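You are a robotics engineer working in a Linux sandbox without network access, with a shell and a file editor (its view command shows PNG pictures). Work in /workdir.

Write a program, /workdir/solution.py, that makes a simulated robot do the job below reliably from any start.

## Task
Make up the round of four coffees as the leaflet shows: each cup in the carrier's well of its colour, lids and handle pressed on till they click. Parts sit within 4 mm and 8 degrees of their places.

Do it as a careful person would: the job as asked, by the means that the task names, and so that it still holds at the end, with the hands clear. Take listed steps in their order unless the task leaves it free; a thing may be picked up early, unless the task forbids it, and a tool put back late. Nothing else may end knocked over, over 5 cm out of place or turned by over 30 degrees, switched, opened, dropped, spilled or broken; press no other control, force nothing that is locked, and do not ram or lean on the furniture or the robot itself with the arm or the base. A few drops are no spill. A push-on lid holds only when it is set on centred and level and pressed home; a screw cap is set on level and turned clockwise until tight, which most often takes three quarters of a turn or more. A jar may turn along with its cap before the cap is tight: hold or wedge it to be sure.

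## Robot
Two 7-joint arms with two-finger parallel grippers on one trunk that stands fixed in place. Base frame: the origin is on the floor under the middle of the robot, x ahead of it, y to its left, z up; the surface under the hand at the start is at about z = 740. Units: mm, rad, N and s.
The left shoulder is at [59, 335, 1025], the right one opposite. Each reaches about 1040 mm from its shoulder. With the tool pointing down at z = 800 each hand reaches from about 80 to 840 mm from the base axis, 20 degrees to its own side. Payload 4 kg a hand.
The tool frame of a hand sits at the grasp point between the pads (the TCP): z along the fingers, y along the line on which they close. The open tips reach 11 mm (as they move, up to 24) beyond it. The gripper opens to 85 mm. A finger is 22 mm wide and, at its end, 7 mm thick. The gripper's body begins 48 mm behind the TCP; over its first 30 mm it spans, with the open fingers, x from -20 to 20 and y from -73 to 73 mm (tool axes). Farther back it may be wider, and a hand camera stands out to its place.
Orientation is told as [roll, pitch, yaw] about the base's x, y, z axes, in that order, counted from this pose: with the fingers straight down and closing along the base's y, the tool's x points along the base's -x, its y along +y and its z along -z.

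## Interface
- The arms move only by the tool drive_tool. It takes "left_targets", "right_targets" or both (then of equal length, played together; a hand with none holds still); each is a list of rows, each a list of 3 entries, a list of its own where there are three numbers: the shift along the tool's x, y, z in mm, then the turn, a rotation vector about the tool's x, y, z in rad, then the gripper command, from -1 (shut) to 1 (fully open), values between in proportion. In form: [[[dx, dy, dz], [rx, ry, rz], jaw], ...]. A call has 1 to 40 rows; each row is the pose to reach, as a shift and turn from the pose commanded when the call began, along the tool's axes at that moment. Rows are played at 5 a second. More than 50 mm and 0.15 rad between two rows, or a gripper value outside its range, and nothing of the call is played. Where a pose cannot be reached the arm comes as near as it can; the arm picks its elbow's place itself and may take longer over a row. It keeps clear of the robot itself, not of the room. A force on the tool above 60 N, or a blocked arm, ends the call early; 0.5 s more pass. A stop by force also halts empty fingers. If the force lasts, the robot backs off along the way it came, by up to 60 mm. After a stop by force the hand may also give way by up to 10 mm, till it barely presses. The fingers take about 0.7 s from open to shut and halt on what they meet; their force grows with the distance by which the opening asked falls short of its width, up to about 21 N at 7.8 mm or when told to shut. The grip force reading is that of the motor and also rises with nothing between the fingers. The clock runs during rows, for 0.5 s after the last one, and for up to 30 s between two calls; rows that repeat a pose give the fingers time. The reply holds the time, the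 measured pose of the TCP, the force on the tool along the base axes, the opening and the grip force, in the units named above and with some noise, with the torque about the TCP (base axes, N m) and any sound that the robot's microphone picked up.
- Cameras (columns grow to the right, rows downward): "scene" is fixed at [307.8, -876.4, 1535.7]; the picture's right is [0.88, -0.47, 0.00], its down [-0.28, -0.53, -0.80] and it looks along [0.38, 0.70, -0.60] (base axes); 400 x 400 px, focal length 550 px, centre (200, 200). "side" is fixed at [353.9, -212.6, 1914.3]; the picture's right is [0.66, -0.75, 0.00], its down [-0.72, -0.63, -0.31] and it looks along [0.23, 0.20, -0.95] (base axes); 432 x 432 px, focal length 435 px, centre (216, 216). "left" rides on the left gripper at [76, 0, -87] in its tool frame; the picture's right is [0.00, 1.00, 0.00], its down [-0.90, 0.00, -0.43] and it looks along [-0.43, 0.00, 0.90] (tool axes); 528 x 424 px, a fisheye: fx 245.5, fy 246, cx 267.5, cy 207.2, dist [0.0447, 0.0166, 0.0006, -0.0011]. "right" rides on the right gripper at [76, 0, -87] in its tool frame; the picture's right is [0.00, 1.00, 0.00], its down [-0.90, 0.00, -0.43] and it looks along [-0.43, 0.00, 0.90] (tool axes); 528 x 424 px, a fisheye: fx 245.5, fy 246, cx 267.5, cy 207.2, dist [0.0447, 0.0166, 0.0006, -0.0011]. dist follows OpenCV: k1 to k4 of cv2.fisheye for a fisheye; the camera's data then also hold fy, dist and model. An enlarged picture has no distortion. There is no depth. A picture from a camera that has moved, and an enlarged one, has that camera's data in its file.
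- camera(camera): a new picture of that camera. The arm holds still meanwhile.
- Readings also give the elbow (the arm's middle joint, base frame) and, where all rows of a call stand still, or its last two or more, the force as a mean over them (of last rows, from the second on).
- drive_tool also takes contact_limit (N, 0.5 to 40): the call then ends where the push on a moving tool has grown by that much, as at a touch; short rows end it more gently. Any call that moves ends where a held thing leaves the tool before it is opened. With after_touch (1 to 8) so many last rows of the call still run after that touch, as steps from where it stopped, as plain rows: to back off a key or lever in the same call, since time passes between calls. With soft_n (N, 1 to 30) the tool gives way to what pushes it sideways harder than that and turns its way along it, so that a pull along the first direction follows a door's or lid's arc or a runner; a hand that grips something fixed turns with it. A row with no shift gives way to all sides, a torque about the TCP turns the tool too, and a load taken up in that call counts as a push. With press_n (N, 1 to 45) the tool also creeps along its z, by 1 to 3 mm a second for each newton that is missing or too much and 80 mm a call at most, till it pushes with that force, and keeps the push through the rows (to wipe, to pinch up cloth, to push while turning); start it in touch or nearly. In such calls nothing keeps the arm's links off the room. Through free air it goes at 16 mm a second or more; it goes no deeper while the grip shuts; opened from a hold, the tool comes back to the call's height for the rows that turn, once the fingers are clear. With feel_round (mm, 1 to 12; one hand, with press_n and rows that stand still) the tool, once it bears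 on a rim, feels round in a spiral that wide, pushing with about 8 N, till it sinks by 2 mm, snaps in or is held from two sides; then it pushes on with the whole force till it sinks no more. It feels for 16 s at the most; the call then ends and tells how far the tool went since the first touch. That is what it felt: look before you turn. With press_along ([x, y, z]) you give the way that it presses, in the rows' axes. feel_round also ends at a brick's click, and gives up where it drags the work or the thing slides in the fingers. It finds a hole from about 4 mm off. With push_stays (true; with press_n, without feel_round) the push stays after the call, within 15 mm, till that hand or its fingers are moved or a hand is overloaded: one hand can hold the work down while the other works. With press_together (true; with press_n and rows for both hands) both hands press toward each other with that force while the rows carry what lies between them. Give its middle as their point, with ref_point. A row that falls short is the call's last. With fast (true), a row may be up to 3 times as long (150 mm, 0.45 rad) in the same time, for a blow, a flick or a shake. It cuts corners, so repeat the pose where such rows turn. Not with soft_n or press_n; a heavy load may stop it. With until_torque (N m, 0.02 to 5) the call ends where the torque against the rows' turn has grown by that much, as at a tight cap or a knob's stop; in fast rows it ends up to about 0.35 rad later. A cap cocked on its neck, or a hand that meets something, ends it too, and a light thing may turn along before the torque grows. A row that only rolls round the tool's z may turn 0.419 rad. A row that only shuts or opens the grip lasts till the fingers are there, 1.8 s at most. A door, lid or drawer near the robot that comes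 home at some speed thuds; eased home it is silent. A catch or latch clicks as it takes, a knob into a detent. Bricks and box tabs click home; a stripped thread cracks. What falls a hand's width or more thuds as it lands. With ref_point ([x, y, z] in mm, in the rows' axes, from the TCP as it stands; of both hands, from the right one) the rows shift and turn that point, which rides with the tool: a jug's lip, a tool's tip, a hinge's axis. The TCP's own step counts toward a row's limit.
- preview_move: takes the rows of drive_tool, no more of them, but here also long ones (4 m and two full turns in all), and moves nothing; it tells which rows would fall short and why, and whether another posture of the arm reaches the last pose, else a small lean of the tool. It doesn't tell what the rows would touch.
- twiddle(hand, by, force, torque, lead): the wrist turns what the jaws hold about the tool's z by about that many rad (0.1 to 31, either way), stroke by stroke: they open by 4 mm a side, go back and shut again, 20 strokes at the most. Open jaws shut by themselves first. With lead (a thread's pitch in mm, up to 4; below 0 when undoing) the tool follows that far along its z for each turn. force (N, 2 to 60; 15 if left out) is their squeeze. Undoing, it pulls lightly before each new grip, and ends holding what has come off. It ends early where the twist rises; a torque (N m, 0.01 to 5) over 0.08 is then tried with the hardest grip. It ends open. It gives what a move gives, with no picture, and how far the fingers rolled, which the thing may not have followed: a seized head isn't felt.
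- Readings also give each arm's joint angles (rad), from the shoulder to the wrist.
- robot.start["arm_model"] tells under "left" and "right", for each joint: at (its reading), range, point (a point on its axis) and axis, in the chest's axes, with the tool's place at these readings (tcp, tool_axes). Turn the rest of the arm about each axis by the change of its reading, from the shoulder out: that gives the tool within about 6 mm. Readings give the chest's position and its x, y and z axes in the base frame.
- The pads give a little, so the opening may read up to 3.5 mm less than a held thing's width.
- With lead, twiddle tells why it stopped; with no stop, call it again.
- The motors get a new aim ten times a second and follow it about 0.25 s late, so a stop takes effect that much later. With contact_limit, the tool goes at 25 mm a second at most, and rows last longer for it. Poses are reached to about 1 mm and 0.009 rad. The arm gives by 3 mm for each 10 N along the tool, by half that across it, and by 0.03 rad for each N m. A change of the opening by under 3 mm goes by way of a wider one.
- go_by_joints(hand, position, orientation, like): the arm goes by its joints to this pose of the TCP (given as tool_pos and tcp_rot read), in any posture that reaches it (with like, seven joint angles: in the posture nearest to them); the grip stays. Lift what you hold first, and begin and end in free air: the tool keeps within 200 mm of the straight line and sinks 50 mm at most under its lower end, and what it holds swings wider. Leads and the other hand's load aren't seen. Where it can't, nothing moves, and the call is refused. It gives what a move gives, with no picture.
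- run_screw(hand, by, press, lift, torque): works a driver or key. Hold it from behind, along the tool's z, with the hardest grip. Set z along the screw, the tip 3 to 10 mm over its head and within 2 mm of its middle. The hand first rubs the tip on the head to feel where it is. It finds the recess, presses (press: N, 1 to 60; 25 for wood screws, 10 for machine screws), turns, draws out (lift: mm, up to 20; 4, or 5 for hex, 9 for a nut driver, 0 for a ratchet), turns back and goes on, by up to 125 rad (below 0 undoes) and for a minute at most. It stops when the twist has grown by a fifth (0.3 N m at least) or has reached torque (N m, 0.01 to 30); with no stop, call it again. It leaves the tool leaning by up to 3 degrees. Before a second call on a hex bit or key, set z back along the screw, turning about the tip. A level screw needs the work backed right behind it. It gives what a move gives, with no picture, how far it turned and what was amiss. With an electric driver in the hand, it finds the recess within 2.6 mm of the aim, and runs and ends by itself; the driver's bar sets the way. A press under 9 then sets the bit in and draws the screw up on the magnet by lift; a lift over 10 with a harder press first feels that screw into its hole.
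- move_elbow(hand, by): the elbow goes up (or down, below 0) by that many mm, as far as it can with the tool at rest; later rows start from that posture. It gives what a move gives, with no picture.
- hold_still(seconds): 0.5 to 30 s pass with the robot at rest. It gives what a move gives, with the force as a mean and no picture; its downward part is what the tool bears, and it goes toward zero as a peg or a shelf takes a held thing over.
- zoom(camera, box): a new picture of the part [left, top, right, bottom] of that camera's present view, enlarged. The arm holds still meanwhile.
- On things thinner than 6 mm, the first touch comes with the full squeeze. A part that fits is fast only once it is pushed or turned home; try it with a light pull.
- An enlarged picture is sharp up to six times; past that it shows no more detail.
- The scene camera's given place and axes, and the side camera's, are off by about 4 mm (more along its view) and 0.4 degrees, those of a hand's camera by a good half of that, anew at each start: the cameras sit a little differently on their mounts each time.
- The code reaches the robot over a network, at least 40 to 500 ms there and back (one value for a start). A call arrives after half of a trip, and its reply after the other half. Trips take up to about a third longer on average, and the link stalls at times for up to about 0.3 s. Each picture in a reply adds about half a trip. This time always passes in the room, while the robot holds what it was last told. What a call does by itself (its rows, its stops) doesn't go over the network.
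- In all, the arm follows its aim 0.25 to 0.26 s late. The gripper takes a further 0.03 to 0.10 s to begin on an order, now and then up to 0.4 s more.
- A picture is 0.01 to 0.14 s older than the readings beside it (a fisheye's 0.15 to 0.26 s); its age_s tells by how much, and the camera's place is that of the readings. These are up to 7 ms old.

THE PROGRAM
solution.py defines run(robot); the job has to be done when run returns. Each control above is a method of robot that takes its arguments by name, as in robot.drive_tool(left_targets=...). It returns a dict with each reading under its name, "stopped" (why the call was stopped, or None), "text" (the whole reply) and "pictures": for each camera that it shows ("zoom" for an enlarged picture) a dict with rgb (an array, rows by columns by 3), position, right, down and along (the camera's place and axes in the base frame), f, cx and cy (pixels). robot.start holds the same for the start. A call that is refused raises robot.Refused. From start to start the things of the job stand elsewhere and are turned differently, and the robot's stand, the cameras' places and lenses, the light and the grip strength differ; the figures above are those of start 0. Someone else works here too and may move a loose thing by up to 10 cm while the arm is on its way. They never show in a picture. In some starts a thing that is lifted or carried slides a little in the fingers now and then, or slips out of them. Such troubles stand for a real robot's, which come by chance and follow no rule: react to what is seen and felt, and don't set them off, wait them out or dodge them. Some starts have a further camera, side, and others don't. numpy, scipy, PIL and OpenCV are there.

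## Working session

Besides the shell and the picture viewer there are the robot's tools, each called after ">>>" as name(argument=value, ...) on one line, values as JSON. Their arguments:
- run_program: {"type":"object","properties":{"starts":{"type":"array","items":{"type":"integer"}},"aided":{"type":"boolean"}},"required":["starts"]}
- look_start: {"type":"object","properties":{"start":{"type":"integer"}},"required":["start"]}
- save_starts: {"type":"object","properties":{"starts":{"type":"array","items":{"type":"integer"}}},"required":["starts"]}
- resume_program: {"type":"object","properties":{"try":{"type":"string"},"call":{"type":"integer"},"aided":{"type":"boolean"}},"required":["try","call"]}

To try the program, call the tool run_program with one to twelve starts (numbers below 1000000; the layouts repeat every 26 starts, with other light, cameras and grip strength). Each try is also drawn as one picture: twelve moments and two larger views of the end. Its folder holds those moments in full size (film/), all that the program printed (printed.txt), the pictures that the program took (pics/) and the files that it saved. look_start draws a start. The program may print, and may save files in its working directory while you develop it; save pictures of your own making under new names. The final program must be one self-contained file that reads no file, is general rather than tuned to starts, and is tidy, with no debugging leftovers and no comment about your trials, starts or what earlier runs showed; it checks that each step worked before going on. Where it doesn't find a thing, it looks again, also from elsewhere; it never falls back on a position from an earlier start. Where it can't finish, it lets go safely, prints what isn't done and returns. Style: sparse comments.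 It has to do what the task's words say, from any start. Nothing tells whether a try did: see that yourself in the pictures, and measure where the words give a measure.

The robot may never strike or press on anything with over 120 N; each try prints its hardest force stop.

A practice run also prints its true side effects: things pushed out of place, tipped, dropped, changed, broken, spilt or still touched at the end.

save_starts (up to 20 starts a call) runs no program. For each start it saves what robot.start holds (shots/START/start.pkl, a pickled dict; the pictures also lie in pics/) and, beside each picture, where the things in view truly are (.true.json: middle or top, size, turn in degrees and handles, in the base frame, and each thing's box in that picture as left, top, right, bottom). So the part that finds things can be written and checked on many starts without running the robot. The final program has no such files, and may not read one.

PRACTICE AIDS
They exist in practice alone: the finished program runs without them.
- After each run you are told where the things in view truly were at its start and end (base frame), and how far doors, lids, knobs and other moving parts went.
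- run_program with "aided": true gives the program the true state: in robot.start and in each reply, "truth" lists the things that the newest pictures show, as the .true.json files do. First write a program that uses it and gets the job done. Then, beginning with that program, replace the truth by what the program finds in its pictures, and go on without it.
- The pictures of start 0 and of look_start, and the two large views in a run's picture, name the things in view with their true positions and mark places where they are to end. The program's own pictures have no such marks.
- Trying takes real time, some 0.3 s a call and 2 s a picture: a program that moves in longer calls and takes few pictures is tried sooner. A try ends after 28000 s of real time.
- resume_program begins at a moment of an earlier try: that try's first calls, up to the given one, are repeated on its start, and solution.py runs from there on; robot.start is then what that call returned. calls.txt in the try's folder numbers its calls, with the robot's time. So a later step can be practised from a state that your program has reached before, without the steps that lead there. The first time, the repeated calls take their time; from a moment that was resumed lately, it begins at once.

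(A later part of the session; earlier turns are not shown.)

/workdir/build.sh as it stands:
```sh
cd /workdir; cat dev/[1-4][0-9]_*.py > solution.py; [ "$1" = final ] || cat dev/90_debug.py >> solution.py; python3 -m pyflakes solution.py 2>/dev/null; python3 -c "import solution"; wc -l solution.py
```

```bash
cd /workdir && cat dev/30_plan.py; sed -n 1,200p dev/40_job.py
```

```text
CARRY_HEIGHT, STAND_OFF = 95.0, 90.0
SIGHT_LINE, SIGHT_LINE_PAST_LOAD = np.array([-0.24, 0.0, 0.97]), np.array([0.1, 0.0, 1.0])

Seat = namedtuple('Seat', 'poses costs')


def hand_cloud(opening):
    """Points all over the hand, its camera and the wrist, in tool axes."""
    blocks = hand_blocks(opening) + [box_corners((58, 98), (-17, 17), (-118, -74)),
                                     box_corners((30, 85), (-47, 47), (-175, -120)),
                                     box_corners((-62, -35), (-20, 20), (-130, -90))]
    first, second = np.triu_indices(8)
    wrist = lathe(*[(48, z) for z in range(-340, -90, 48)], count=10)
    return np.concatenate([wrist, *((block[first] + block[second]) / 2 for block in blocks)])


def camera_side(R):
    """The level direction from the fingers to the camera."""
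    return -spin(yaw_of(R))[..., 0]


def outward(arm, point):
    return unit((point - arm.shoulder) * [1, 1, 0])


class Planner:
    def __init__(self, scene):
        self.scene = scene
        self.grudges = []

    def cloud(self, arm):
        cloud = hand_cloud(arm.load.WIDTH if arm.load else max(arm.jaw, arm.opening))
        return np.concatenate([cloud, place(arm.hold, arm.load.points)]) if arm.load else cloud

    def clearance(self, poses, cloud, *ignored):
        points = place(poses, cloud)
        gaps = [other.distance(points).min(-1) for other in self.scene.others(*ignored)]
        return np.min([np.full(points.shape[:-2], 40.0), *gaps], axis=0)

    def hover(self, poses, cloud):
        """The same poses, raised till they pass over all that stands on the table."""
        height = CARRY_HEIGHT + 60 * (self.scene.handle in self.scene.riders)
        lack = self.scene.table + height - place(poses, cloud)[..., 2].min(-1)
        return shifted(poses, np.multiply.outer(np.maximum(lack, 0), UP))

    def station_costs(self, arm, poses, thing, hold, opening, *ignored):
        """For tool poses that take or leave a thing, with the way straight up from there."""
        above = self.hover(poses, place(hold, thing.points))
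        costs = (arm.strain(poses) + arm.strain(above)) / 2
        able = np.isfinite(costs)
        cloud = np.concatenate([hand_cloud(opening), hand_cloud(thing.WIDTH)[60::7]])
        ways = [Pose((poses.p + t * (above.p - poses.p))[able], poses.R[able]) for t in (0, 0.3, 0.65)]
        gap = np.min([self.clearance(way, cloud, thing, *ignored) for way in ways], axis=0)
        costs[able] += np.where(gap < 1.5, np.inf, (np.maximum(14 - gap, 0) / 7) ** 2)
        return costs

    def has_room(self, arm, tool, *station):
        return np.isfinite(self.station_costs(arm, pick(tool, None), *station)[0])

    def seat_costs(self, arm, thing, seat, hold):
        tools = compose(seat.poses, inverse(hold))
        aside = shifted(self.hover(tools, place(hold, thing.points)), -thing.SIDESTEP * camera_side(tools.R))
        costs = self.station_costs(arm, tools, thing, hold, thing.RELEASE, self.scene.carrier)
        return tools, costs + arm.strain(aside) / 3 + seat.costs + self.misgivings(thing, tools)

    def misgivings(self, thing, tools):
        """A cost for tool poses like those that failed with this thing."""
        costs = np.zeros(len(tools.p))
        for other, failed in self.grudges:
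            alike = abs(wrap(yaw_of(tools.R) - yaw_of(failed.R), np.pi)) < 0.45
            costs += 3 * (other is thing) * alike * (np.linalg.norm(tools.p - failed.p, axis=1) < 30)
        return costs

    def clutter(self, thing, tools):
        """A cost for fingertips that would not come down on bare table."""
        tips = grid((-13, 0, 13), thing.OPENING / 2 + np.array([3, 11]), 0)
        spots = Probe(np.concatenate([tips, -tips]), UP, 'bare')
        level = Pose(np.tile([*thing.pose.p[:2], self.scene.table], (len(tools.p), 1)), spin(yaw_of(tools.R)))
        return 8 * (1 - rate([spots], level, self.scene.views))

    def spare_spots(self, thing):
        """Places for a round thing where the last views showed bare table."""
        spots = grid(np.arange(420, 760, 30), np.arange(-360, 361, 30), self.scene.table)
        disc = Probe(lathe((15, 0), (30, 0), (45, 0), count=12), UP, 'bare')
        scores = rate([disc], Pose(spots, np.tile(np.eye(3), (len(spots), 1, 1))), self.scene.views)
        best = np.argsort(-scores)[:8]
        return spots[best[scores[best] > 0.85]] + thing.levels[0] * UP

    def choose_grip(self, arms, thing, seat, active):
        """The arm and the tool pose, in the thing's frame, that suit both taking and placing it."""
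        best, choice = np.inf, None
        for arm in arms:
            for grip, extra in thing.grips:
                if upturned(thing.pose):
                    grip = compose(Pose(np.zeros(3), thing.overturns[0]), grip)
                grips = compose(Pose(np.zeros(3), thing.symmetries), grip)
                tools = compose(thing.pose, grips)
                taking = self.station_costs(arm, tools, thing, inverse(grip), thing.OPENING)
                taking += extra + 0.4 * (arm is not active) + self.misgivings(thing, tools)
                if isinstance(thing, Lid):
                    taking += self.clutter(thing, tools)
                if taking.min() < best:
                    seats, placing = self.seat_costs(arm, thing, seat, inverse(grip))
                    rolls = np.subtract.outer(arm.posture(tools)[3], arm.posture(seats)[3])
                    costs = (np.add.outer(taking, placing) + 0.15 * abs(rolls)).min(1)
                    if costs.min() < best:
                        best, choice = costs.min(), (arm, pick(grips, costs.argmin()))
        if choice is None:
            raise Setback(f'no grip brings the {thing.name} to its place')
        return choice

    def choose_seat(self, arm, seat):
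        """The index of the seat's pose that suits the thing as it is held."""
        tools, costs = self.seat_costs(arm, arm.load, seat, arm.hold)
        costs += 0.3 * abs(arm.posture(tools)[3] - arm.posture(arm.ordered)[3])
        if not np.isfinite(costs.min()):
            raise Setback(f'the {arm.load.name} cannot be placed with this grip')
        return costs.argmin()

    def choose_meeting(self, giver, taker, seat):
        """The pose in which a lid is held out with its top to the taker, and the taker's grip, across the giver's."""
        lid, held = giver.load, inverse(giver.hold)
        placing = [extra + self.seat_costs(taker, lid, seat, inverse(grip))[1].min() for grip, extra in lid.grips]
        grip, _ = lid.grips[np.argmin(placing)]
        facings = [spin(taker.side * yaw) @ turn([0, lean, 0]) @ spin(YAWS[::2])
                   for yaw in (1.1, 1.57, 2.0) for lean in (1.0, 1.57, 2.1)]
        spots, R = grid((450, 550, 650), (-100, 0, 100), (1000, 1100)), np.concatenate(facings)
        meetings = Pose(np.repeat(spots, len(R), 0), np.tile(R, (len(spots), 1, 1)))
        choices = []
        for yaw in yaw_of(held.R) + np.array([-np.pi, np.pi]) / 2:
            across = compose(Pose(np.zeros(3), spin(yaw)), grip)
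            costs = 0
            for arm, tools in ((giver, compose(meetings, held)), (taker, compose(meetings, across))):
                costs += arm.strain(tools) + arm.strain(backed(tools, STAND_OFF)) + tools.R[:, 2, 1] ** 4
                costs += (arm.posture(tools)[3] / 2) ** 2
            choices.append((costs.min(), pick(meetings, costs.argmin()), across))
        cost, meeting, grip = min(choices, key=lambda choice: choice[0])
        if not np.isfinite(cost):
            raise Setback('the hands cannot meet')
        return meeting, grip

    def choose_bar_grip(self, arms, active):
        """The arm and the grip, in the handle's frame, for turning the standing handle by its bar."""
        handle = self.scene.handle
        choices = []
        for arm in arms:
            for grip, extra in handle.bar_grips:
                tool = compose(handle.pose, grip)
                poses = compose(handle_turn(self.scene), grip)
                cost = arm.strain(poses).mean() + arm.strain(shifted(poses, 50 * UP)).mean() + extra
                choices.append((cost + (arm is not active) + self.misgivings(handle, pick(tool, None))[0], arm, grip))
        cost, arm, grip = min(choices, key=lambda choice: choice[0])
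        if not np.isfinite(cost):
            raise Setback('the bar of the handle is out of reach')
        return arm, grip

    def vantage(self, arm, target, distance, yaw=0.0, tilt=-0.25):
        """A pose from which the hand's camera sees target; yaw 0 has the camera on the far side."""
        out = outward(arm, target)
        yaws, tilts, backs = grid(np.arange(-1.5, 1.6, 0.25), np.arange(-0.3, 0.31, 0.15), range(0, 200, 30)).T
        headings, cloud = np.arctan2(out[1], out[0]) + np.pi + yaw + yaws, self.cloud(arm)
        R = aim(headings, tilt + tilts)
        if isinstance(arm.load, Cup):
            R = spin(headings - yaw_of(arm.ordered.R)) @ arm.ordered.R
        sight = CAMERA_MOUNT + distance * (SIGHT_LINE_PAST_LOAD if arm.load else SIGHT_LINE)
        poses = self.hover(Pose(target - R @ sight - np.outer(backs, out), R), cloud)
        costs = arm.strain(poses) + yaws ** 2 + (3 * tilts) ** 2 + (backs / 70) ** 2
        for best in np.argsort(costs)[:60]:
            if np.isfinite(costs[best]) and self.clearance(pick(poses, best), cloud, arm.load) > 25:
                return pick(poses, best)
        raise Setback(f'the {arm.name} hand finds no place to look from')

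    def routes(self, arm, goal):
        """Free paths to goal, the easiest first. The wrist turns the way that keeps joint 7 off its stop."""
        start, cloud = arm.ordered, self.cloud(arm)
        joint = arm.reading('joint angles')[6]
        ends = Pose(np.array([start.p, goal.p]), np.array([start.R, goal.R]))
        margin = min(18, self.clearance(ends, cloud, arm.load).min() - 2)
        found = []
        for turns in (0, -1, 1):
            direct = sweep(start, goal, wrap(yaw_of(goal.R) - yaw_of(start.R)) + 2 * np.pi * turns, least=16)
            arch = np.sin(np.linspace(0, np.pi, len(direct.p))).clip(0)[:, None] ** 0.7
            for back, up in ((0, 0), (0, 50), (70, 0), (-70, 0), (70, 80), (150, 30), (150, 150), (-130, 60)):
                path = shifted(direct, arch * (up * UP - back * outward(arm, direct.p)))
                rolls = np.unwrap(arm.posture(path)[3])
                if abs(rolls[-1] + 2 * np.pi * round((joint - rolls[0]) / (2 * np.pi))) < np.pi:
                    found.append((np.minimum(arm.strain(path), 25).mean() + np.hypot(back, up) / 60, path))
        for _, path in sorted(found, key=lambda entry: entry[0]):
            path = self.hover(path, cloud)
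            if self.clearance(pick(path, slice(None, None, 2)), cloud, arm.load).min() > margin:
                yield path


def table_seat(thing, pose, spare_spots=()):
    """Where the thing lay, or failing that one of the spare spots."""
    spots, turns = np.array([pose.p, *spare_spots]), pose.R @ thing.symmetries
    which = np.repeat(np.arange(len(spots)), len(turns))
    return Seat(Pose(spots[which], np.tile(turns, (len(spots), 1, 1))), 4 * (which > 0))


def cup_seat(scene, cup):
    return Seat(Pose(np.tile(scene.well(cup), (len(YAWS), 1)), spin(YAWS)), 0)


def lid_seat(cups):
    rims = np.repeat([cup.pose.p for cup in cups], len(YAWS), axis=0)
    return Seat(Pose(rims + Lid.OVER_RIM * UP, spin(np.tile(YAWS, len(cups)))), 0)


def handle_seat(scene):
    """The pin goes in at any turn; the bar is set straight afterwards."""
    socket = np.tile(Carrier.SOCKET_FLOOR * UP, (len(YAWS), 1))
    return Seat(compose(scene.carrier.pose, Pose(socket, spin(YAWS))), 0.3 * abs(np.sin(YAWS)))


def handle_turn(scene):
    """The poses of the standing handle while its bar is set straight."""
    handle = scene.handle.pose
    twists = np.linspace(0, wrap(yaw_of(scene.carrier.pose.R) - yaw_of(handle.R), np.pi), 20)
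    return Pose(np.tile(handle.p, (len(twists), 1)), spin(twists) @ handle.R)


LOOKOUTS = np.array([(620, -280), (710, -10), (570, 220), (790, 280), (430, 10), (860, -330), (430, -350), (430, 360)])
NUDGES = np.array([(0, 0), (1.8, 0), (-1.8, 0), (0, 1.6), (0, -1.6), (3.5, 0), (-3.5, 0),
                   (2, 2), (-2, 2), (-2, -2), (2, -2)])
ELBOW_UP = [-0.41, 0.4, 0.0, 1.5, 0.0, 1.25, 0.3]
TRIES = 9


class Handler:
    """Looks, travels, takes and brings."""

    def __init__(self, robot):
        self.link = Link(robot)
        self.arms = [Arm(self.link, name) for name in SIDE]
        self.scene = Scene()
        self.planner = Planner(self.scene)
        self.active = self.arms[0]

    def lift_clear(self, arm):
        above = self.planner.hover(arm.ordered, self.planner.cloud(arm))
        if above.p[2] > arm.ordered.p[2] + 1:
            arm.follow(sweep(arm.ordered, above), 8 if arm.load else 20, 3)

    def route(self, arm, goal):
        return next((path for path in islice(self.planner.routes(arm, goal), 5) if arm.can_follow(path)), None)

    def travel(self, arm, goal):
        self.lift_clear(arm)
        path = self.route(arm, goal)
        if path is None:
            self.unwind(arm)
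            path = self.route(arm, goal)
        if path is None:
            self.planner.grudges.append((arm.load, goal))
            raise Setback(f'the {arm.name} hand finds no free way')
        arm.follow(path, *((30, 3) if arm.load else (45, 2)))

    def unwind(self, arm):
        """Brings the arm back to its usual posture; a full cup has to stay where it is meanwhile."""
        if isinstance(arm.load, Cup):
            self.link.call('move_elbow', hand=arm.name, by=200)
        else:
            arm.move(shifted(arm.ordered, 110 * UP - 50 * outward(arm, arm.ordered.p)))
            arm.go_by_joints(arm.resting_place, ELBOW_UP)

    def engage(self, arm):
        if arm is not self.active:
            self.travel(self.active, self.active.resting_place)
            self.active = arm

    def look(self, arm):
        self.link.call('hold_still', seconds=0.7)
        view = View(self.link.call('camera', camera=arm.name)['pictures'][arm.name], arm)
        self.scene.views = [*self.scene.views[-1:], view]
        if arm.lost_load:
            raise Setback(f'the {arm.load.name} slipped out')
        if arm.load:
            self.scene.measure_load(arm, view)
        return view

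    def look_at(self, arm, spot, distance, **how):
        self.engage(arm)
        self.travel(arm, self.planner.vantage(arm, np.array([*spot[:2], self.scene.table]), distance, **how))
        return self.look(arm)

    def sight(self, arm, thing, allowed):
        """Measures a thing anew; it must not have gone farther than allowed."""
        before, view = thing.pose, self.look(arm)
        if not self.scene.track(thing, view):
            raise Setback(f'the {thing.name} is not where it was')
        if np.linalg.norm((thing.pose.p - before.p)[:2]) > allowed:
            raise Setback(f'the {thing.name} has moved')
        if upturned(thing.pose) != upturned(before):
            raise Setback(f'the {thing.name} lies the other way up')
        return view

    def check_carrier(self, arm):
        if not self.scene.carrier_stayed(self.look(arm)):
            self.scene.carrier.sure = False
            raise Setback('the carrier has moved')

    def watch_neighbours(self, view, *known):
        for thing in self.scene.others(self.scene.leaflet, *self.scene.riders, *known):
            if self.scene.exposure(thing, view) > 0.6:
                self.scene.track(thing, view)

    def search(self, things, spots, together=1):
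        """Looks from one place after another till the things are found, in so many views taken together."""
        views = []
        for spot in spots:
            missing, absent = [thing for thing in things if not thing.sure], set()
            if not missing:
                break
            arm = next((arm for arm in self.arms if arm.load), self.arms[int(spot[1] < 0)])
            try:
                views.append(self.look_at(arm, spot, 390))
            except Setback:
                if arm.lost_load:
                    raise
                continue
            for thing in missing if len(views) >= together else ():
                if thing.name not in absent and not self.scene.find(thing, views[-together:]):
                    absent.add(thing.name)

    def require(self, thing):
        spots = LOOKOUTS
        if thing.pose:
            last = thing.pose.p[:2]
            spots = [last, *sorted(LOOKOUTS, key=lambda spot: np.linalg.norm(spot - last))]
        self.search([thing], spots)
        if not thing.sure:
            raise Setback(f'the {thing.name} was not found')

    def review(self):
        """Seeks anew all that is thought to be on the table round the carrier."""
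        loose = self.scene.others(self.scene.carrier, *self.scene.riders)
        for thing in loose:
            thing.sure = False
        self.search(loose, LOOKOUTS, 3)

    def tune_camera(self, arm):
        scene = self.scene
        self.require(scene.carrier)
        views = []
        for distance, yaw, tilt in ((300, -1.5, -0.1), (230, 0, -0.5), (220, 1.5, 0)):
            views.append(self.look_at(arm, scene.carrier.pose.p, distance, yaw=yaw, tilt=tilt))
            if not scene.track(scene.carrier, views[-1]):
                raise Setback('the carrier is not where it was')
        result = calibrate(arm, scene.carrier, views, scene.others(scene.carrier), 4)
        if abs(result.pose.p[2] - NOMINAL_TABLE) < 2.5:
            result = calibrate(arm, scene.carrier, views, scene.others(scene.carrier), 0.1)
        if result.support < 0.5:
            arm.mount_error = np.zeros(6)
            raise Setback('the views of the carrier do not agree')
        share = 1 / (1 + sum(other.calibrated for other in self.arms))
        scene.table += share * (result.pose.p[2] - scene.table)
        scene.put(scene.carrier, Pose(np.array([*result.pose.p[:2], scene.table]), result.pose.R))
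        arm.calibrated = True

    def approach(self, arm, tool, opening):
        """Takes the open hand over a tool pose."""
        self.engage(arm)
        self.lift_clear(arm)
        arm.jaw = opening
        self.travel(arm, self.planner.hover(tool, self.planner.cloud(arm)))

    def lower(self, arm, thing, tool, gap):
        """Feels its way straight down to gap over the tool pose."""
        arm.move(self.planner.hover(tool, self.planner.cloud(arm)), 20)
        if arm.feel(tool.p + gap * UP - arm.ordered.p, 3):
            self.planner.grudges.append((thing, tool))
            raise Setback(f'the {arm.name} hand met something on its way down')

    def grip(self, arm, thing, tool):
        arm.settle(tool)
        arm.set_jaw(0)
        if abs(arm.opening - thing.WIDTH) > 4:
            thing.sure = False
            self.planner.grudges.append((thing, tool))
            raise Setback(f'the fingers missed the {thing.name}')

    def take(self, thing, seat):
        """Picks a thing up with a grip that suits its seat, unless it is held already. Returns the arm."""
        if self.active.load is thing:
            return self.active
        self.require(thing)
        try:
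            arm, grip = self.planner.choose_grip(self.arms, thing, seat, self.active)
        except Setback:
            self.planner.grudges.append((thing, thing.pose))
            self.review()
            raise
        self.approach(arm, compose(thing.pose, grip), thing.OPENING)
        self.watch_neighbours(self.sight(arm, thing, 25), thing)
        tool = compose(thing.pose, grip)
        if not self.planner.has_room(arm, tool, thing, inverse(grip), thing.OPENING):
            raise Setback(f'there is no room to grip the {thing.name} this way')
        self.lower(arm, thing, tool, 3)
        self.sight(arm, thing, 8)
        self.grip(arm, thing, compose(thing.pose, grip))
        hold = compose(inverse(arm.pose), thing.pose)
        arm.load, arm.hold, arm.taken_from, arm.setbacks = thing, Pose(hold.p * [1, 0, 1], hold.R), thing.pose, 0
        self.lift_clear(arm)
        self.look(arm)
        return arm

    def hand_over(self, giver, seat):
        """Passes a lid that is held upside down to the other hand, which then has it the right way up."""
        lid, taker = giver.load, next(arm for arm in self.arms if arm is not giver)
        meeting, grip = self.planner.choose_meeting(giver, taker, seat)
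        taker.jaw, empty = lid.OPENING, taker
        self.travel(giver, compose(meeting, inverse(giver.hold)))
        lid.pose = compose(giver.pose, giver.hold)
        tool = compose(lid.pose, grip)
        try:
            self.travel(taker, backed(tool, STAND_OFF))
            if taker.feel(tool.p - taker.ordered.p, 3):
                raise Setback('the hands did not meet as they should')
            self.grip(taker, lid, tool)
```

```bash
cd /workdir && sed -n '200,$p' dev/40_job.py; cat dev/90_debug.py
```

```text
            self.grip(taker, lid, tool)
            taker.load, taker.hold, taker.setbacks = lid, compose(inverse(taker.pose), lid.pose), 0
            taker.taken_from = Pose(giver.taken_from.p, np.eye(3))
            giver.load, empty, self.active = None, giver, taker
        finally:
            empty.set_jaw(lid.OPENING)
            empty.move(backed(empty.ordered, STAND_OFF), 15)
            self.travel(empty, empty.resting_place)

    def bring(self, arm, seat_of, index):
        """Carries the load to its seat and lets it in. seat_of gives the seat as it is known at the time."""
        thing, scene = arm.load, self.scene

        def tool():
            return compose(pick(seat_of().poses, index), inverse(arm.hold))

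        def above():
            return self.planner.hover(tool(), self.planner.cloud(arm))

        if thing.SIDESTEP:
            self.travel(arm, shifted(above(), -thing.SIDESTEP * camera_side(tool().R)))
        else:
            self.travel(arm, self.planner.vantage(arm, scene.carrier.pose.p, 260))
        view = self.sight(arm, scene.carrier, 25)
        self.watch_neighbours(view, thing, scene.carrier)
        scene.measure_seated(view)
        if not self.planner.has_room(arm, tool(), thing, arm.hold, thing.RELEASE, scene.carrier):
            raise Setback(f'there is no room to place the {thing.name} this way')
        self.travel(arm, above())
        self.lower(arm, thing, tool(), thing.ENTRY + 9)
        self.check_carrier(arm)
        self.insert(arm, tool())

    def try_seat(self, arm, tool, nudge):
        """Lowers the load a little to the side of the tool pose. Tells how high over that pose it stops."""
        thing = arm.load
        arm.settle(shifted(tool, spin(yaw_of(tool.R)) @ [*nudge, thing.ENTRY + 5]), arm.hold.p)
        touched = arm.feel((thing.DEPTH - thing.ENTRY - 5) * UP, thing.TOUCH, 2.5)
        if arm.lost_load:
            raise Setback(f'the {thing.name} slipped out')
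        if not touched and thing.DEPTH < 0:
            raise Setback(f'there was nothing under the {thing.name}')
        return arm.pose.p[2] - tool.p[2]

    def insert(self, arm, tool):
        """Lowers the load into its seat; where it stops high, seeks the spot nearby where it sinks deepest."""
        thing, heights = arm.load, []
        for nudge in NUDGES[:thing.NUDGES]:
            heights.append(self.try_seat(arm, tool, nudge))
            if heights[-1] < thing.SEATED:
                return
            arm.rise(4, 10)
        highest = thing.SEATED + 1.5
        if min(heights) > highest or self.try_seat(arm, tool, NUDGES[np.argmin(heights)]) > highest:
            raise Setback(f'the {thing.name} did not go into its place')

    def press(self, arm, forces, clicks):
        """Pushes down, harder each time, till there has been a click more than so many."""
        for force in forces:
            if self.link.clicks > clicks or not arm.feel(-(0.5 * force + 8) * UP, force, 2.5):
                break
            arm.move(arm.pose, 10)
        return self.link.clicks > clicks

    def release(self, arm):
        thing = arm.load
        thing.pose = compose(arm.pose, arm.hold)
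        arm.set_jaw(thing.RELEASE)
        arm.load = None
        if thing is self.scene.handle:
            arm.move(backed(arm.ordered, 50), 20)
        else:
            thing.pose = Pose(thing.pose.p, np.eye(3))

    def put_back(self, arm):
        thing = arm.load
        seat = table_seat(thing, arm.taken_from, () if thing is self.scene.handle else self.planner.spare_spots(thing))
        spot = pick(seat.poses, self.planner.choose_seat(arm, seat))
        tool = compose(spot, inverse(arm.hold))
        self.travel(arm, self.planner.hover(tool, self.planner.cloud(arm)))
        arm.feel(tool.p - 12 * UP - arm.ordered.p, 2.5)
        if arm.lost_load or arm.pose.p[2] - tool.p[2] > 12:
            raise Setback(f'the {thing.name} could not be put back')
        self.release(arm)
        thing.pose, thing.sure = Pose(spot.p, arm.taken_from.R), False
        self.lift_clear(arm)

    def recover(self):
        """After a setback: notes what was lost, takes the hand up, and puts down what it could not place."""
        self.link.call('hold_still', seconds=0.5)
        arm = self.active
        if arm.lost_load:
            thing, arm.load = arm.load, None
            thing.pose = Pose(np.array([*arm.pose.p[:2], self.scene.table + thing.levels[0]]), thing.stances[0])
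            thing.sure = False
        if not arm.load and arm.jaw == 0:
            arm.set_jaw(min(arm.opening + 20, FULL_OPENING))
        self.lift_clear(arm)
        arm.setbacks += 1
        if arm.load and arm.setbacks % 3 == 0:
            self.put_back(arm)


class Job(Handler):
    def __init__(self, robot):
        super().__init__(robot)
        self.covered = []
        self.clicks_before = 0
        self.locked = False

    def survey(self):
        pictures = self.link.robot.start['pictures']
        self.scene.find_leaflet([View(picture) for name, picture in pictures.items() if name not in SIDE])
        self.search(self.scene.things, LOOKOUTS, 3)

    def serve(self, cup):
        scene = self.scene
        self.require(scene.carrier)
        if not self.in_well(cup):
            arm = self.take(cup, cup_seat(scene, cup))
            self.bring(arm, lambda: cup_seat(scene, cup), self.planner.choose_seat(arm, cup_seat(scene, cup)))
            self.check_carrier(arm)
            self.release(arm)
            self.lift_clear(arm)
            scene.track(cup, self.sight(arm, scene.carrier, 150))
        if not self.in_well(cup):
            raise Setback(f'the {cup.name} does not stand in the middle of its well')
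        scene.riders.append(cup)

    def in_well(self, cup):
        if self.active.load is cup:
            return False
        self.require(cup)
        return np.linalg.norm((cup.pose.p - self.scene.well(cup)) * [1, 1, 0.5]) < 3.3

    def next_lid(self):
        """The lid in the hand, or else the farthest of those that gave the least trouble."""
        troubles = [thing for thing, _ in self.planner.grudges]
        return self.active.load or min(
            (lid for lid in self.scene.lids if lid not in self.scene.riders),
            key=lambda lid: (not lid.sure, troubles.count(lid), -np.linalg.norm(lid.pose.p) if lid.sure else 0))

    def press_lid(self, arm, clicks):
        """A lid may click only as the push eases; the cup then hangs on it and is set down again."""
        if self.press(arm, (18, 26, 34), clicks):
            return True
        arm.move(shifted(arm.pose, 16 * UP), 3)
        self.link.call('hold_still', seconds=1)
        if self.link.clicks > clicks:
            arm.feel(-22 * UP, 8, 2.5)
        return self.link.clicks > clicks

    def cover(self):
        scene, lid = self.scene, self.next_lid()
        open_cups = [cup for cup in scene.cups if cup not in self.covered]
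        self.require(scene.carrier)
        self.require(lid)
        lying = self.active.taken_from if self.active.load else lid.pose
        if upturned(lying):
            self.hand_over(self.take(lid, table_seat(lid, lying)), lid_seat(open_cups))
        arm = self.take(lid, lid_seat(open_cups))
        which, index = divmod(self.planner.choose_seat(arm, lid_seat(open_cups)), len(YAWS))
        cup, clicks = open_cups[which], self.link.clicks
        self.bring(arm, lambda: lid_seat([cup]), index)
        if not self.press_lid(arm, clicks):
            self.put_back(arm)
            raise Setback(f'the lid of the {cup.name} did not click')
        scene.riders.append(lid)
        self.covered.append(cup)
        self.release(arm)
        lid.pose = pick(lid_seat([cup]).poses, 0)

    def stand_handle(self):
        scene, handle = self.scene, self.scene.handle
        if handle in scene.riders:
            return
        self.require(scene.carrier)
        arm = self.take(handle, handle_seat(scene))
        index = self.planner.choose_seat(arm, handle_seat(scene))
        self.clicks_before = self.link.clicks
        self.bring(arm, lambda: handle_seat(scene), index)
        self.check_carrier(arm)
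        scene.riders.append(handle)
        self.release(arm)
        handle.pose = Pose(handle_seat(scene).poses.p[0], spin(yaw_of(handle.pose.R)))

    def lock_handle(self):
        """Grips the bar from above, sets it straight and presses it home."""
        scene, handle = self.scene, self.scene.handle
        if self.link.clicks == self.clicks_before:
            self.require(scene.carrier)
            arm, grip = self.planner.choose_bar_grip(self.arms, self.active)
            self.approach(arm, compose(handle.pose, grip), handle.BAR_OPENING)
            self.sight(arm, scene.carrier, 25)
            self.lower(arm, handle, compose(handle.pose, grip), 2)
            self.check_carrier(arm)
            self.grip(arm, handle, compose(handle.pose, grip))
            turning = handle_turn(scene)
            arm.follow(compose(turning, compose(inverse(handle.pose), arm.ordered)), 10, 3)
            handle.pose = pick(turning, -1)
            if not self.press(arm, (10, 18, 28), self.clicks_before):
                raise Setback('the handle did not click')
            arm.set_jaw(handle.BAR_OPENING)
        self.locked = True

    def attempt(self, step, *arguments):
        for tried in range(TRIES):
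            try:
                if tried:
                    self.recover()
                return step(*arguments)
            except Setback as setback:
                if tried == TRIES - 1:
                    raise
                print(f'Trying again: {setback}.')

    def work(self):
        self.survey()
        for arm in sorted(self.arms, key=lambda arm: arm is not self.active):
            self.attempt(self.tune_camera, arm)
        for cup in self.scene.cups:
            self.attempt(self.serve, cup)
        while len(self.covered) < len(self.scene.cups):
            self.attempt(self.cover)
        self.attempt(self.stand_handle)
        self.attempt(self.lock_handle)

    def withdraw(self):
        arm = self.active
        if arm.load:
            self.put_back(arm)
        self.travel(arm, arm.resting_place)

    def left_undone(self):
        cups = self.scene.cups
        return ([f'the {cup.name} is not in its well' for cup in cups if cup not in self.scene.riders]
                + [f'the {cup.name} has no lid pressed on' for cup in cups if cup not in self.covered]
                + ['the handle is not pressed home'] * (not self.locked))


def run(robot):
    job = Job(robot)
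    try:
        job.work()
    except Setback as setback:
        print(f'Giving up: {setback}.')
        with suppress(Setback):
            job.recover()
    with suppress(Setback):
        job.attempt(job.withdraw)
    undone = job.left_undone()
    print(f'Not done: {"; ".join(undone)}.' if undone else 'The round is made up.')


# ---- practice only ----
import pickle, time, traceback
_L = open('trace.txt', 'w'); _LOG = []; _T0 = time.process_time(); _J = []; _N = [0]
def _say(*a):
    print(f'[{_N[0]} {_J[0].link.readings.get("clock", 0):.0f}s]', *a, file=_L, flush=True)
def _f(v, d=1): return '(' + ' '.join(f'{x:.{d}f}' for x in np.atleast_1d(v)) + ')'
def _centre(t):
    z = {Cup: -27, Lid: 0, Handle: 60.5, Carrier: 15.5}[type(t)]
    return t.pose.p + z * t.pose.R[:, 2]
def _err(t):
    if not t.pose or isinstance(t, Leaflet): return ''
    key = {Cup: t.name.split()[0] + ' espresso cup', Lid: 'espresso lid', Handle: 'carrier handle', Carrier: 'cup carrier'}[type(t)]
    c = [o for o in _J[0].link.readings.get('truth') or [] if o['name'] == key]
    s = f'{t.name} {_f(_centre(t))} tilt {np.degrees(np.arccos(np.clip(t.pose.R[2, 2], -1, 1))):.1f}'
    if isinstance(t, Carrier): s += f' yaw {np.degrees(yaw_of(t.pose.R)):.1f}'
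    if not c: return s
    o = min(c, key=lambda o: np.linalg.norm(o['centre'] - _centre(t)))
    e = _centre(t) - o['centre']
    return s + f' ERR {_f(e)}{"!!" if np.linalg.norm(e[:2]) > 2 else ""} true tilt {o["tilt"]} yaw {o["yaw"]}'
_call = Link.call
def _c(self, control, **a):
    r = _call(self, control, **a); _N[0] += 1
    if r.get('stopped') or r.get('heard'):
        arm = _J[0].active or _J[0].arms[0]
        _say('   ', control, 'stopped:', str(r.get('stopped'))[:110], 'heard:', r.get('heard'), _f(arm.pose.p), 'F', _f(arm.reading('ft_force')), 'open', arm.opening)
    if control == 'preview_move' and 'fall short' in r['text']: _say('    preview:', r['text'][r['text'].find('(row'):][:200].replace('\n', ' '))
    if control == 'camera':
        j = _J[0]
        _LOG.append(dict(cam=a['camera'], pic=r['pictures'][a['camera']], truth=r.get('truth'), tag=str(_N[0]),
                         state={k: v for k, v in self.readings.items() if k not in ('pictures', 'arm_model', 'truth', 'text')},
                         poses=[t.pose and tuple(t.pose) for t in j.scene.things], table=j.scene.table,
                         riders=[j.scene.things.index(t) for t in j.scene.riders],
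                         arms={x.name: (x.mount_error, x.load and j.scene.things.index(x.load), x.hold and tuple(x.hold)) for x in j.arms}))
        _say(f'  pic {len(_LOG) - 1}', a['camera'])
    return r
Link.call = _c
_fit = fit; _FITS = []
def fit(*a, **k):
    r = _fit(*a, **k); _FITS.append(r); return r
_cal = calibrate; _CAL = []
def calibrate(*a):
    _CAL.append(_cal(*a)); return _CAL[-1]
def _wrap(cls, name, after=None, before=None):
    g = getattr(cls, name)
    def w(self, *a, **k):
        if before: before(self, *a, **k)
        r = g(self, *a, **k)
        if after: after(self, r, *a, **k)
        return r
    setattr(cls, name, w)
def _sup(): b = max(_FITS[1:], key=merit); return f'sup {b.support:.2f}/{b.count}'
_wrap(Scene, 'measure', lambda s, r, t, *a: _say('      measure', r, _sup(), _err(t)), lambda *a: _FITS.clear())
_wrap(Scene, 'carrier_stayed', lambda s, r, v: _say('      stayed', r))
_wrap(Scene, 'measure_seated', lambda s, r, v: [_say('      seated', _err(c), 'off well', _f(c.pose.p - s.well(c))) for c in s.riders if isinstance(c, Cup)])
_wrap(Scene, 'find', lambda s, r, t, *a: _say('      find', t.name, r, _f(t.pose.p) if r else ''))
_wrap(Scene, 'measure_load', lambda s, r, arm, v: _say('      hold', f'sup {r.support:.2f}/{r.count}', _f(arm.hold.p), 'open', arm.opening, _err(arm.load)))
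_wrap(Handler, 'tune_camera', lambda s, r, arm: _say('  tuned', f'sup {_CAL[-1].support:.2f}', arm.name, _f(arm.mount_error[:3]), _f(arm.mount_error[3:], 4), 'table', _f(s.scene.table), _err(s.scene.carrier)))
_wrap(Handler, 'travel', lambda s, r, arm, g: _say('  at', arm.name, _f(g.p, 0), 'yaw', _f(np.degrees(yaw_of(g.R)), 0), 'tilt', _f(np.degrees(np.arccos(min(1, -g.R[2, 2]))), 0), 'j', _f(arm.reading('joint angles'), 1)))
_wrap(Handler, 'insert', lambda s, r, arm, tool: _say('  inserted', _f(arm.pose.p - tool.p)))
_wrap(Handler, 'unwind', lambda s, r, arm: _say('  unwound', arm.name, _f(arm.reading('joint angles'), 1)))
_wrap(Handler, 'press', lambda s, r, arm, *a: _say('  pressed', r, _f(arm.pose.p), 'F', _f(arm.reading('ft_force'))))
_wrap(Arm, 'set_jaw', lambda s, r, o: _say('  jaw', o, '->', s.opening, 'grip', s.reading('grip_force'), _f(s.pose.p), 'F', _f(s.reading('ft_force'))))
for _n in ('serve', 'cover', 'stand_handle', 'lock_handle', 'put_back', 'withdraw', 'hand_over'):
    _wrap(Job, _n, before=lambda s, *a, _n=_n: _say('==', _n, *[getattr(x, 'name', '') for x in a], f'cpu {time.process_time() - _T0:.0f}'))
_wrap(Job, '__init__', before=lambda s, r: _J.append(s))
_si = Setback.__init__
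def _sinit(self, *a): _say('  SETBACK', *a); _si(self, *a)
Setback.__init__ = _sinit
_run = run
def run(robot):
    try:
        _run(robot)
    except Exception:
        _say(traceback.format_exc()); raise
    finally:
        _say('end', f'cpu {time.process_time() - _T0:.0f}')
        for l in _LOG: l['pic'] = dict(l['pic'], rgb=np.asarray(l['pic']['rgb'], np.uint8))
        pickle.dump(_LOG, open('log.pkl', 'wb'))
```

View /workdir/runs/061_start105/film.png

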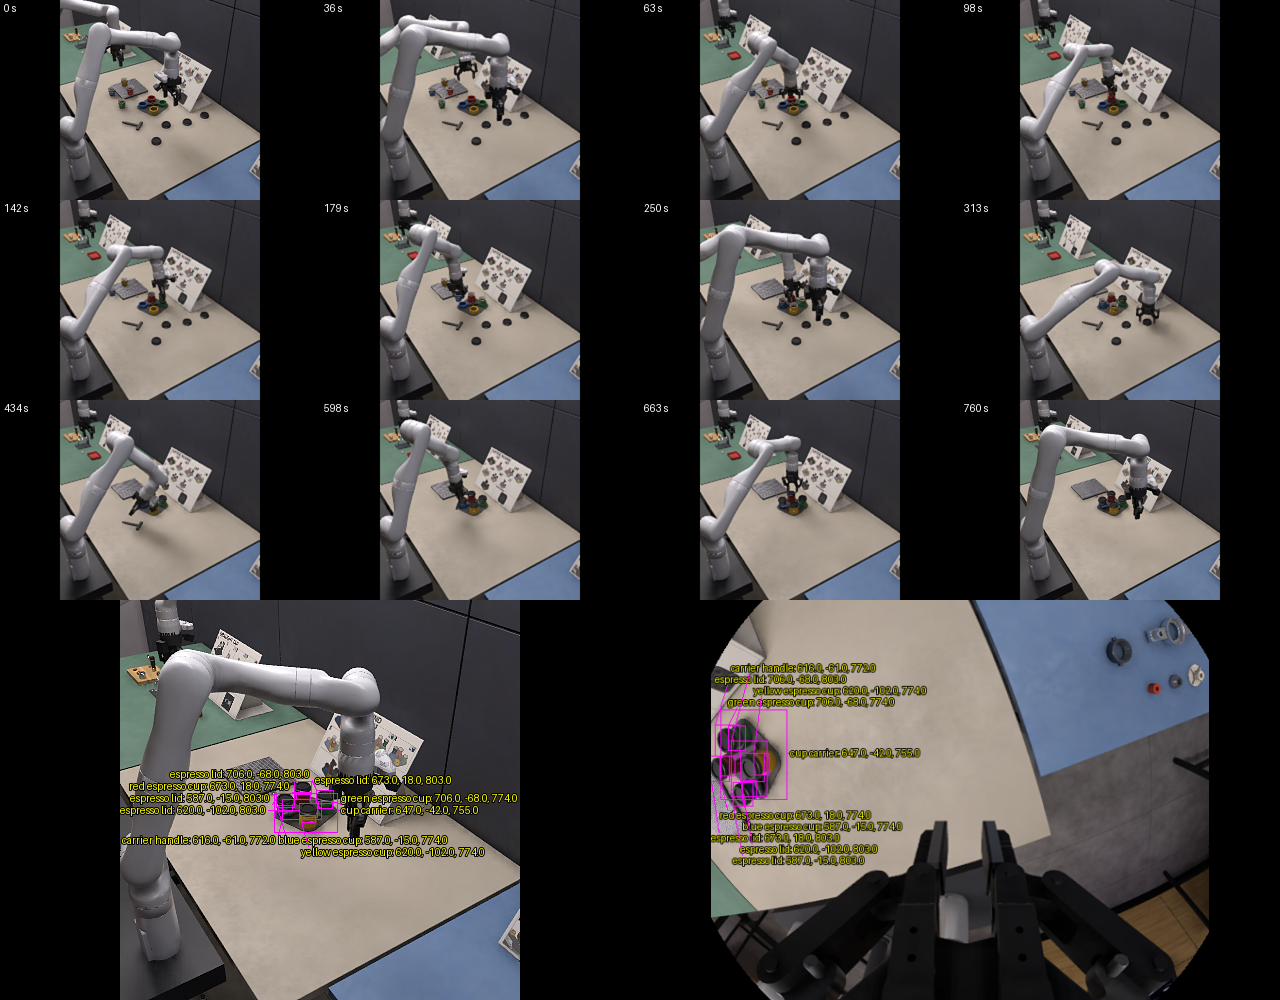

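View /workdir/runs/061_start113/film.png

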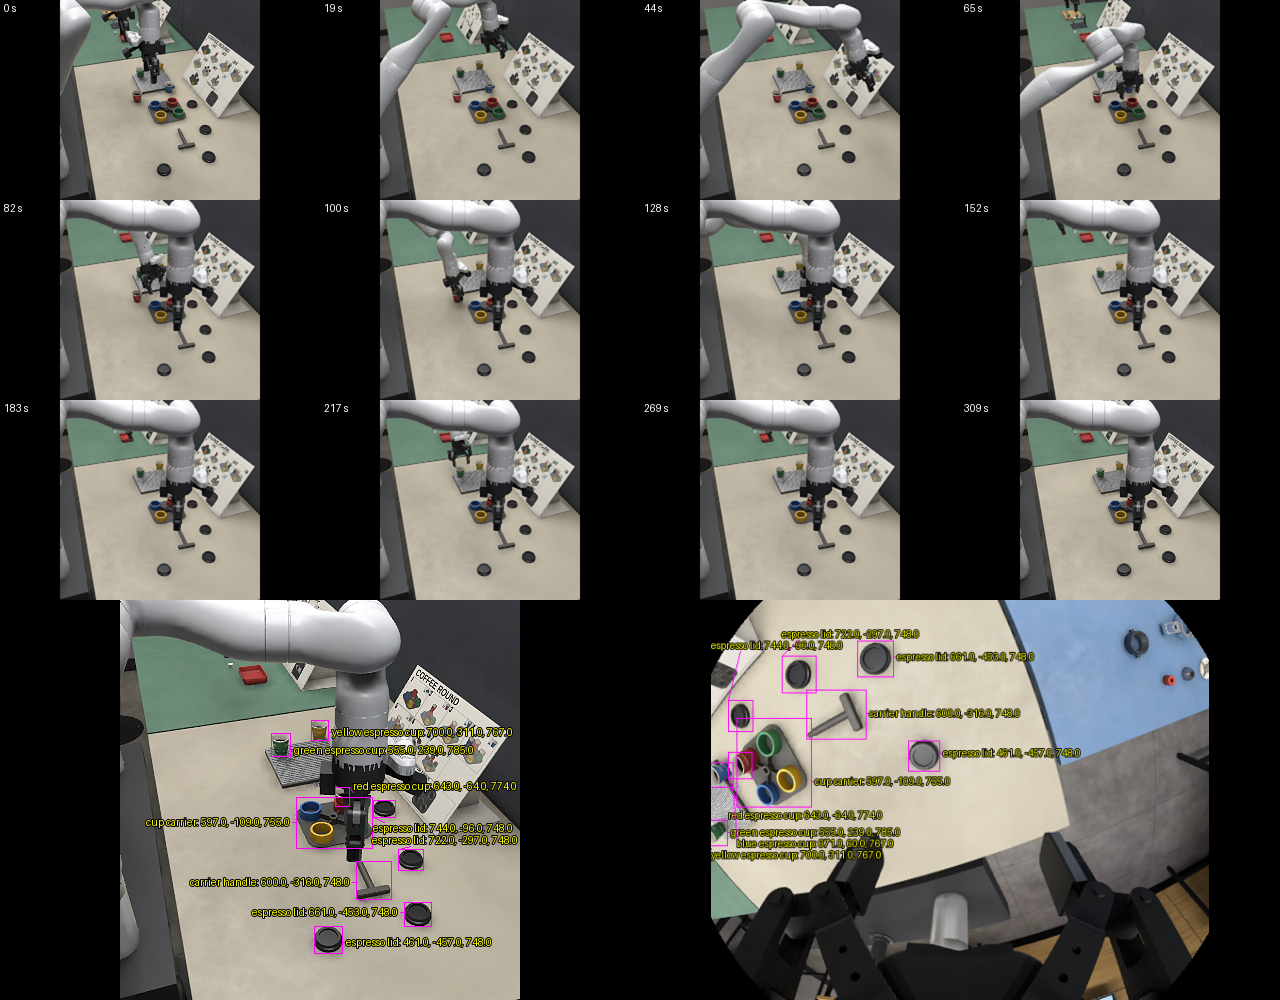

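```bash
cd /workdir && sh build.sh && ls runs/061_start105 runs/061_start113 && cat dev/ed.py tmp/v.py dev/data.py mont.py
```

```text
1705 solution.py
runs/061_start105:
calls.txt
film
film.png
pics
printed.txt
solution.py

runs/061_start113:
calls.txt
film
film.png
pics
printed.txt
solution.py
def sub(f,*pairs):
    f='/workdir/dev/'+f; s=open(f).read()
    for a,b in pairs:
        assert s.count(a)==1,(f,a,s.count(a))
        s=s.replace(a,b)
    open(f,'w').write(s)
# usage: v.py RUN:pic,pic ... ; draws the load (or the thing named by env T) on the pictures
from data import *
ims=[]; k=float(os.environ.get('K',1.5)); crop=eval(os.environ.get('C','(130,40,400,424)')); cols=int(os.environ.get('N',4))
for a_ in sys.argv[1:]:
    name,idx=a_.split(':'); r=run_(name)
    for i in map(int,idx.split(',')):
        sc,a,v=replay(r,i); im=cv2.resize(v.rgb.astype(np.uint8)[...,::-1],None,fx=k,fy=k,interpolation=cv2.INTER_CUBIC)
        T=os.environ.get('T')
        ts=[t for t in (things_of(v.truth) if os.environ.get('TRUE') else sc.others(sc.leaflet)) if T=='all' or T in t.name] if T else [a.load] if a.load else []
        for t in ts:
            f=match(t,t.pose,v,1.5,[o for o in sc.others(t) if np.linalg.norm(o.pose.p-t.pose.p)>4]); px=v.project(place(t.pose,f.points)); e=misses(f,t.pose)
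            for p,w,m in zip(px,f.weights,e): cv2.circle(im,tuple((((p+.5)*k-.5)*8).round().astype(int)),8,(0,255,0) if w>.5 and abs(m)<2.5 else (255,0,255),-1,cv2.LINE_AA,3)
        x0,y0,x1,y1=[int(c*k) for c in crop]
        ims.append(label(im[y0:y1,x0:x1].copy(),f'{name} {i}'))
while len(ims)%cols and len(ims)>cols: ims.append(ims[0]*0)
cv2.imwrite('tmp/a.png',np.vstack([np.hstack(ims[i:i+cols]) for i in range(0,len(ims),cols)]))
import sys,pickle,glob,json,types,os
import numpy as np
sys.path[:0]=['/workdir','/workdir/dev']
from mont import mont
src=''.join(open(f).read() for f in sorted(glob.glob('/workdir/dev/[1-4][0-9]_*.py')))
open('/workdir/tmp/sol_mod.py','w').write(src); sys.path.insert(0,'/workdir/tmp')
import sol_mod as S
from sol_mod import *
np.set_printoptions(precision=2,suppress=True,linewidth=170)
AM=pickle.load(open('/workdir/shots/0/start.pkl','rb'))['arm_model']
class Rec:
    "a recorded picture set"
    def __init__(s,log):
        s.log=log; s.link=types.SimpleNamespace(readings=dict(log[0]['state'],arm_model=AM))
        s.arms={h:Arm(s.link,h) for h in SIDE}; s.white={}
    def view(s,i):
        l=s.log[i]; s.link.readings.update(l['state'])
        zoom=l['cam'] in SIDE and l['pic'].get('model')!='fisheye'
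        v=View(l['pic'],s.arms.get(l['cam']),s.white.get(l['cam']) if zoom else None)
        s.white[l['cam']]=v.white; v.tag=l['tag']; v.cam=l['cam']; v.truth=l.get('truth'); return v
def load(path):
    d=pickle.load(open(path,'rb')); r=Rec(d[1] if isinstance(d,tuple) else d); r.old=int(path.split('runs/')[1][:3])<35; return r
def shot(i):
    st=pickle.load(open(f'/workdir/shots/{i}/start.pkl','rb'))
    return Rec([dict(cam=c,pic=p,tag='start',state={k:v for k,v in st.items() if k not in('pictures','arm_model')},truth=json.load(open(f'/workdir/shots/{i}/pics/000_{c}.true.json'))['things']) for c,p in st['pictures'].items()])
def truth(r):
    T={}
    for l in r.log:
        for t in l['truth'] or []: T[(t['name'],tuple(t['centre']))]=t
    return list(T.values())
COLL=sorted(glob.glob('/workdir/runs/00[89]_*/log.pkl'))
def show(v,scale=1):
    im=v.rgb.astype(np.uint8).copy(); e=cv2.morphologyEx(v.blocked,cv2.MORPH_GRADIENT,np.ones((2,2)))>0; im[e]=(255,0,255)
    return cv2.resize(im[...,::-1],None,fx=scale,fy=scale,interpolation=cv2.INTER_CUBIC)
def things_of(T):
    out=[]
    for t in T:
        c=np.array(t['centre'],float); z0,z1=t['foot_top_z']; y=np.radians(t['yaw']); n=t['name']
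        if n=='cup carrier': out.append(Carrier('carrier',Pose(np.array([*c[:2],z0]),spin(y))))
        elif 'espresso cup' in n: out.append(Cup(n.split()[0],Pose(np.array([*c[:2],c[2]+27]),np.eye(3))))
        elif 'lid' in n: out.append(Lid('lid',Pose(c,np.eye(3) if t['tilt']<90 else Lid.overturns[0])))
        elif 'handle' in n:
            R=spin(y)@turn([np.pi/2,0,0]) if t['tilt']>45 else spin(y)
            out.append(Handle('handle',Pose(c-60.5*R[:,2],R)))
    return out
def draw(v,thing,pose,others=(),size=400,half=None):
    c=v.project(pose.p+pose.R@np.mean([s.centre for s in thing.solids],0)); f=match(thing,pose,v,1.5,others)
    px=v.project(place(pose,f.points))
    h=half or (np.abs(px-c).max()*1.3 if len(px) else 50); k=size/2/h
    im=cv2.warpAffine(v.rgb.astype(np.uint8),np.array([[k,0,size/2-c[0]*k],[0,k,size/2-c[1]*k]]),(size,size),flags=cv2.INTER_CUBIC)[...,::-1].copy()
    e=misses(f,pose)
    for p,w,m in zip(px,f.weights,e):
        cv2.circle(im,tuple((((p-c)*k+size/2)*8).round().astype(int)),9,(0,255,0) if w>.5 and abs(m)<2.5 else (255,0,255),-1,cv2.LINE_AA,3)
    return im
def replay(r,i):
    "scene, arm and view as they were at picture i"
    l=r.log[i]; sc=Scene(); sc.table=l['table']
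    for t,p in zip(sc.things,l['poses']): t.pose=p and Pose(*p); t.sure=bool(p)
    if r.old:
        for t in sc.lids: t.pose=t.pose and compose(t.pose,Pose(7.8*UP,np.eye(3)))
    sc.riders=[sc.things[k] for k in l['riders']]
    for n,(me,ld,hd) in l['arms'].items():
        a=r.arms[n]; a.mount_error=me; a.load=None if ld is None else sc.things[ld]; a.hold=hd and Pose(*hd)
        if r.old and isinstance(a.load,Lid): a.hold=compose(a.hold,Pose(7.8*UP,np.eye(3)))
    v=r.view(i); a=r.arms.get(l['cam'])
    if a and a.load: a.load.pose=compose(a.pose,a.hold)
    return sc,a,v
def run_(n): return load(sorted(glob.glob(f'/workdir/runs/{n}*/log.pkl'))[-1])
def label(im,s): cv2.putText(im,s,(4,16),0,.5,(0,0,0),3); cv2.putText(im,s,(4,16),0,.5,(255,255,255),1); return im
import sys,cv2,numpy as np
def mont(files,out,cols=3,scale=1.0):
    ims=[cv2.imread(f) if isinstance(f,str) else f for f in files]
    h=max(i.shape[0] for i in ims);w=max(i.shape[1] for i in ims)
    rows=(len(ims)+cols-1)//cols
    M=np.zeros((rows*h,cols*w,3),np.uint8)
    for k,i in enumerate(ims):
        M[k//cols*h:k//cols*h+i.shape[0],k%cols*w:k%cols*w+i.shape[1]]=i
    if scale!=1: M=cv2.resize(M,None,fx=scale,fy=scale,interpolation=cv2.INTER_CUBIC if scale>1 else cv2.INTER_AREA)
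    cv2.imwrite(out,M)
if __name__=='__main__':
    mont(sys.argv[4:],sys.argv[1],int(sys.argv[2]),float(sys.argv[3]))
```

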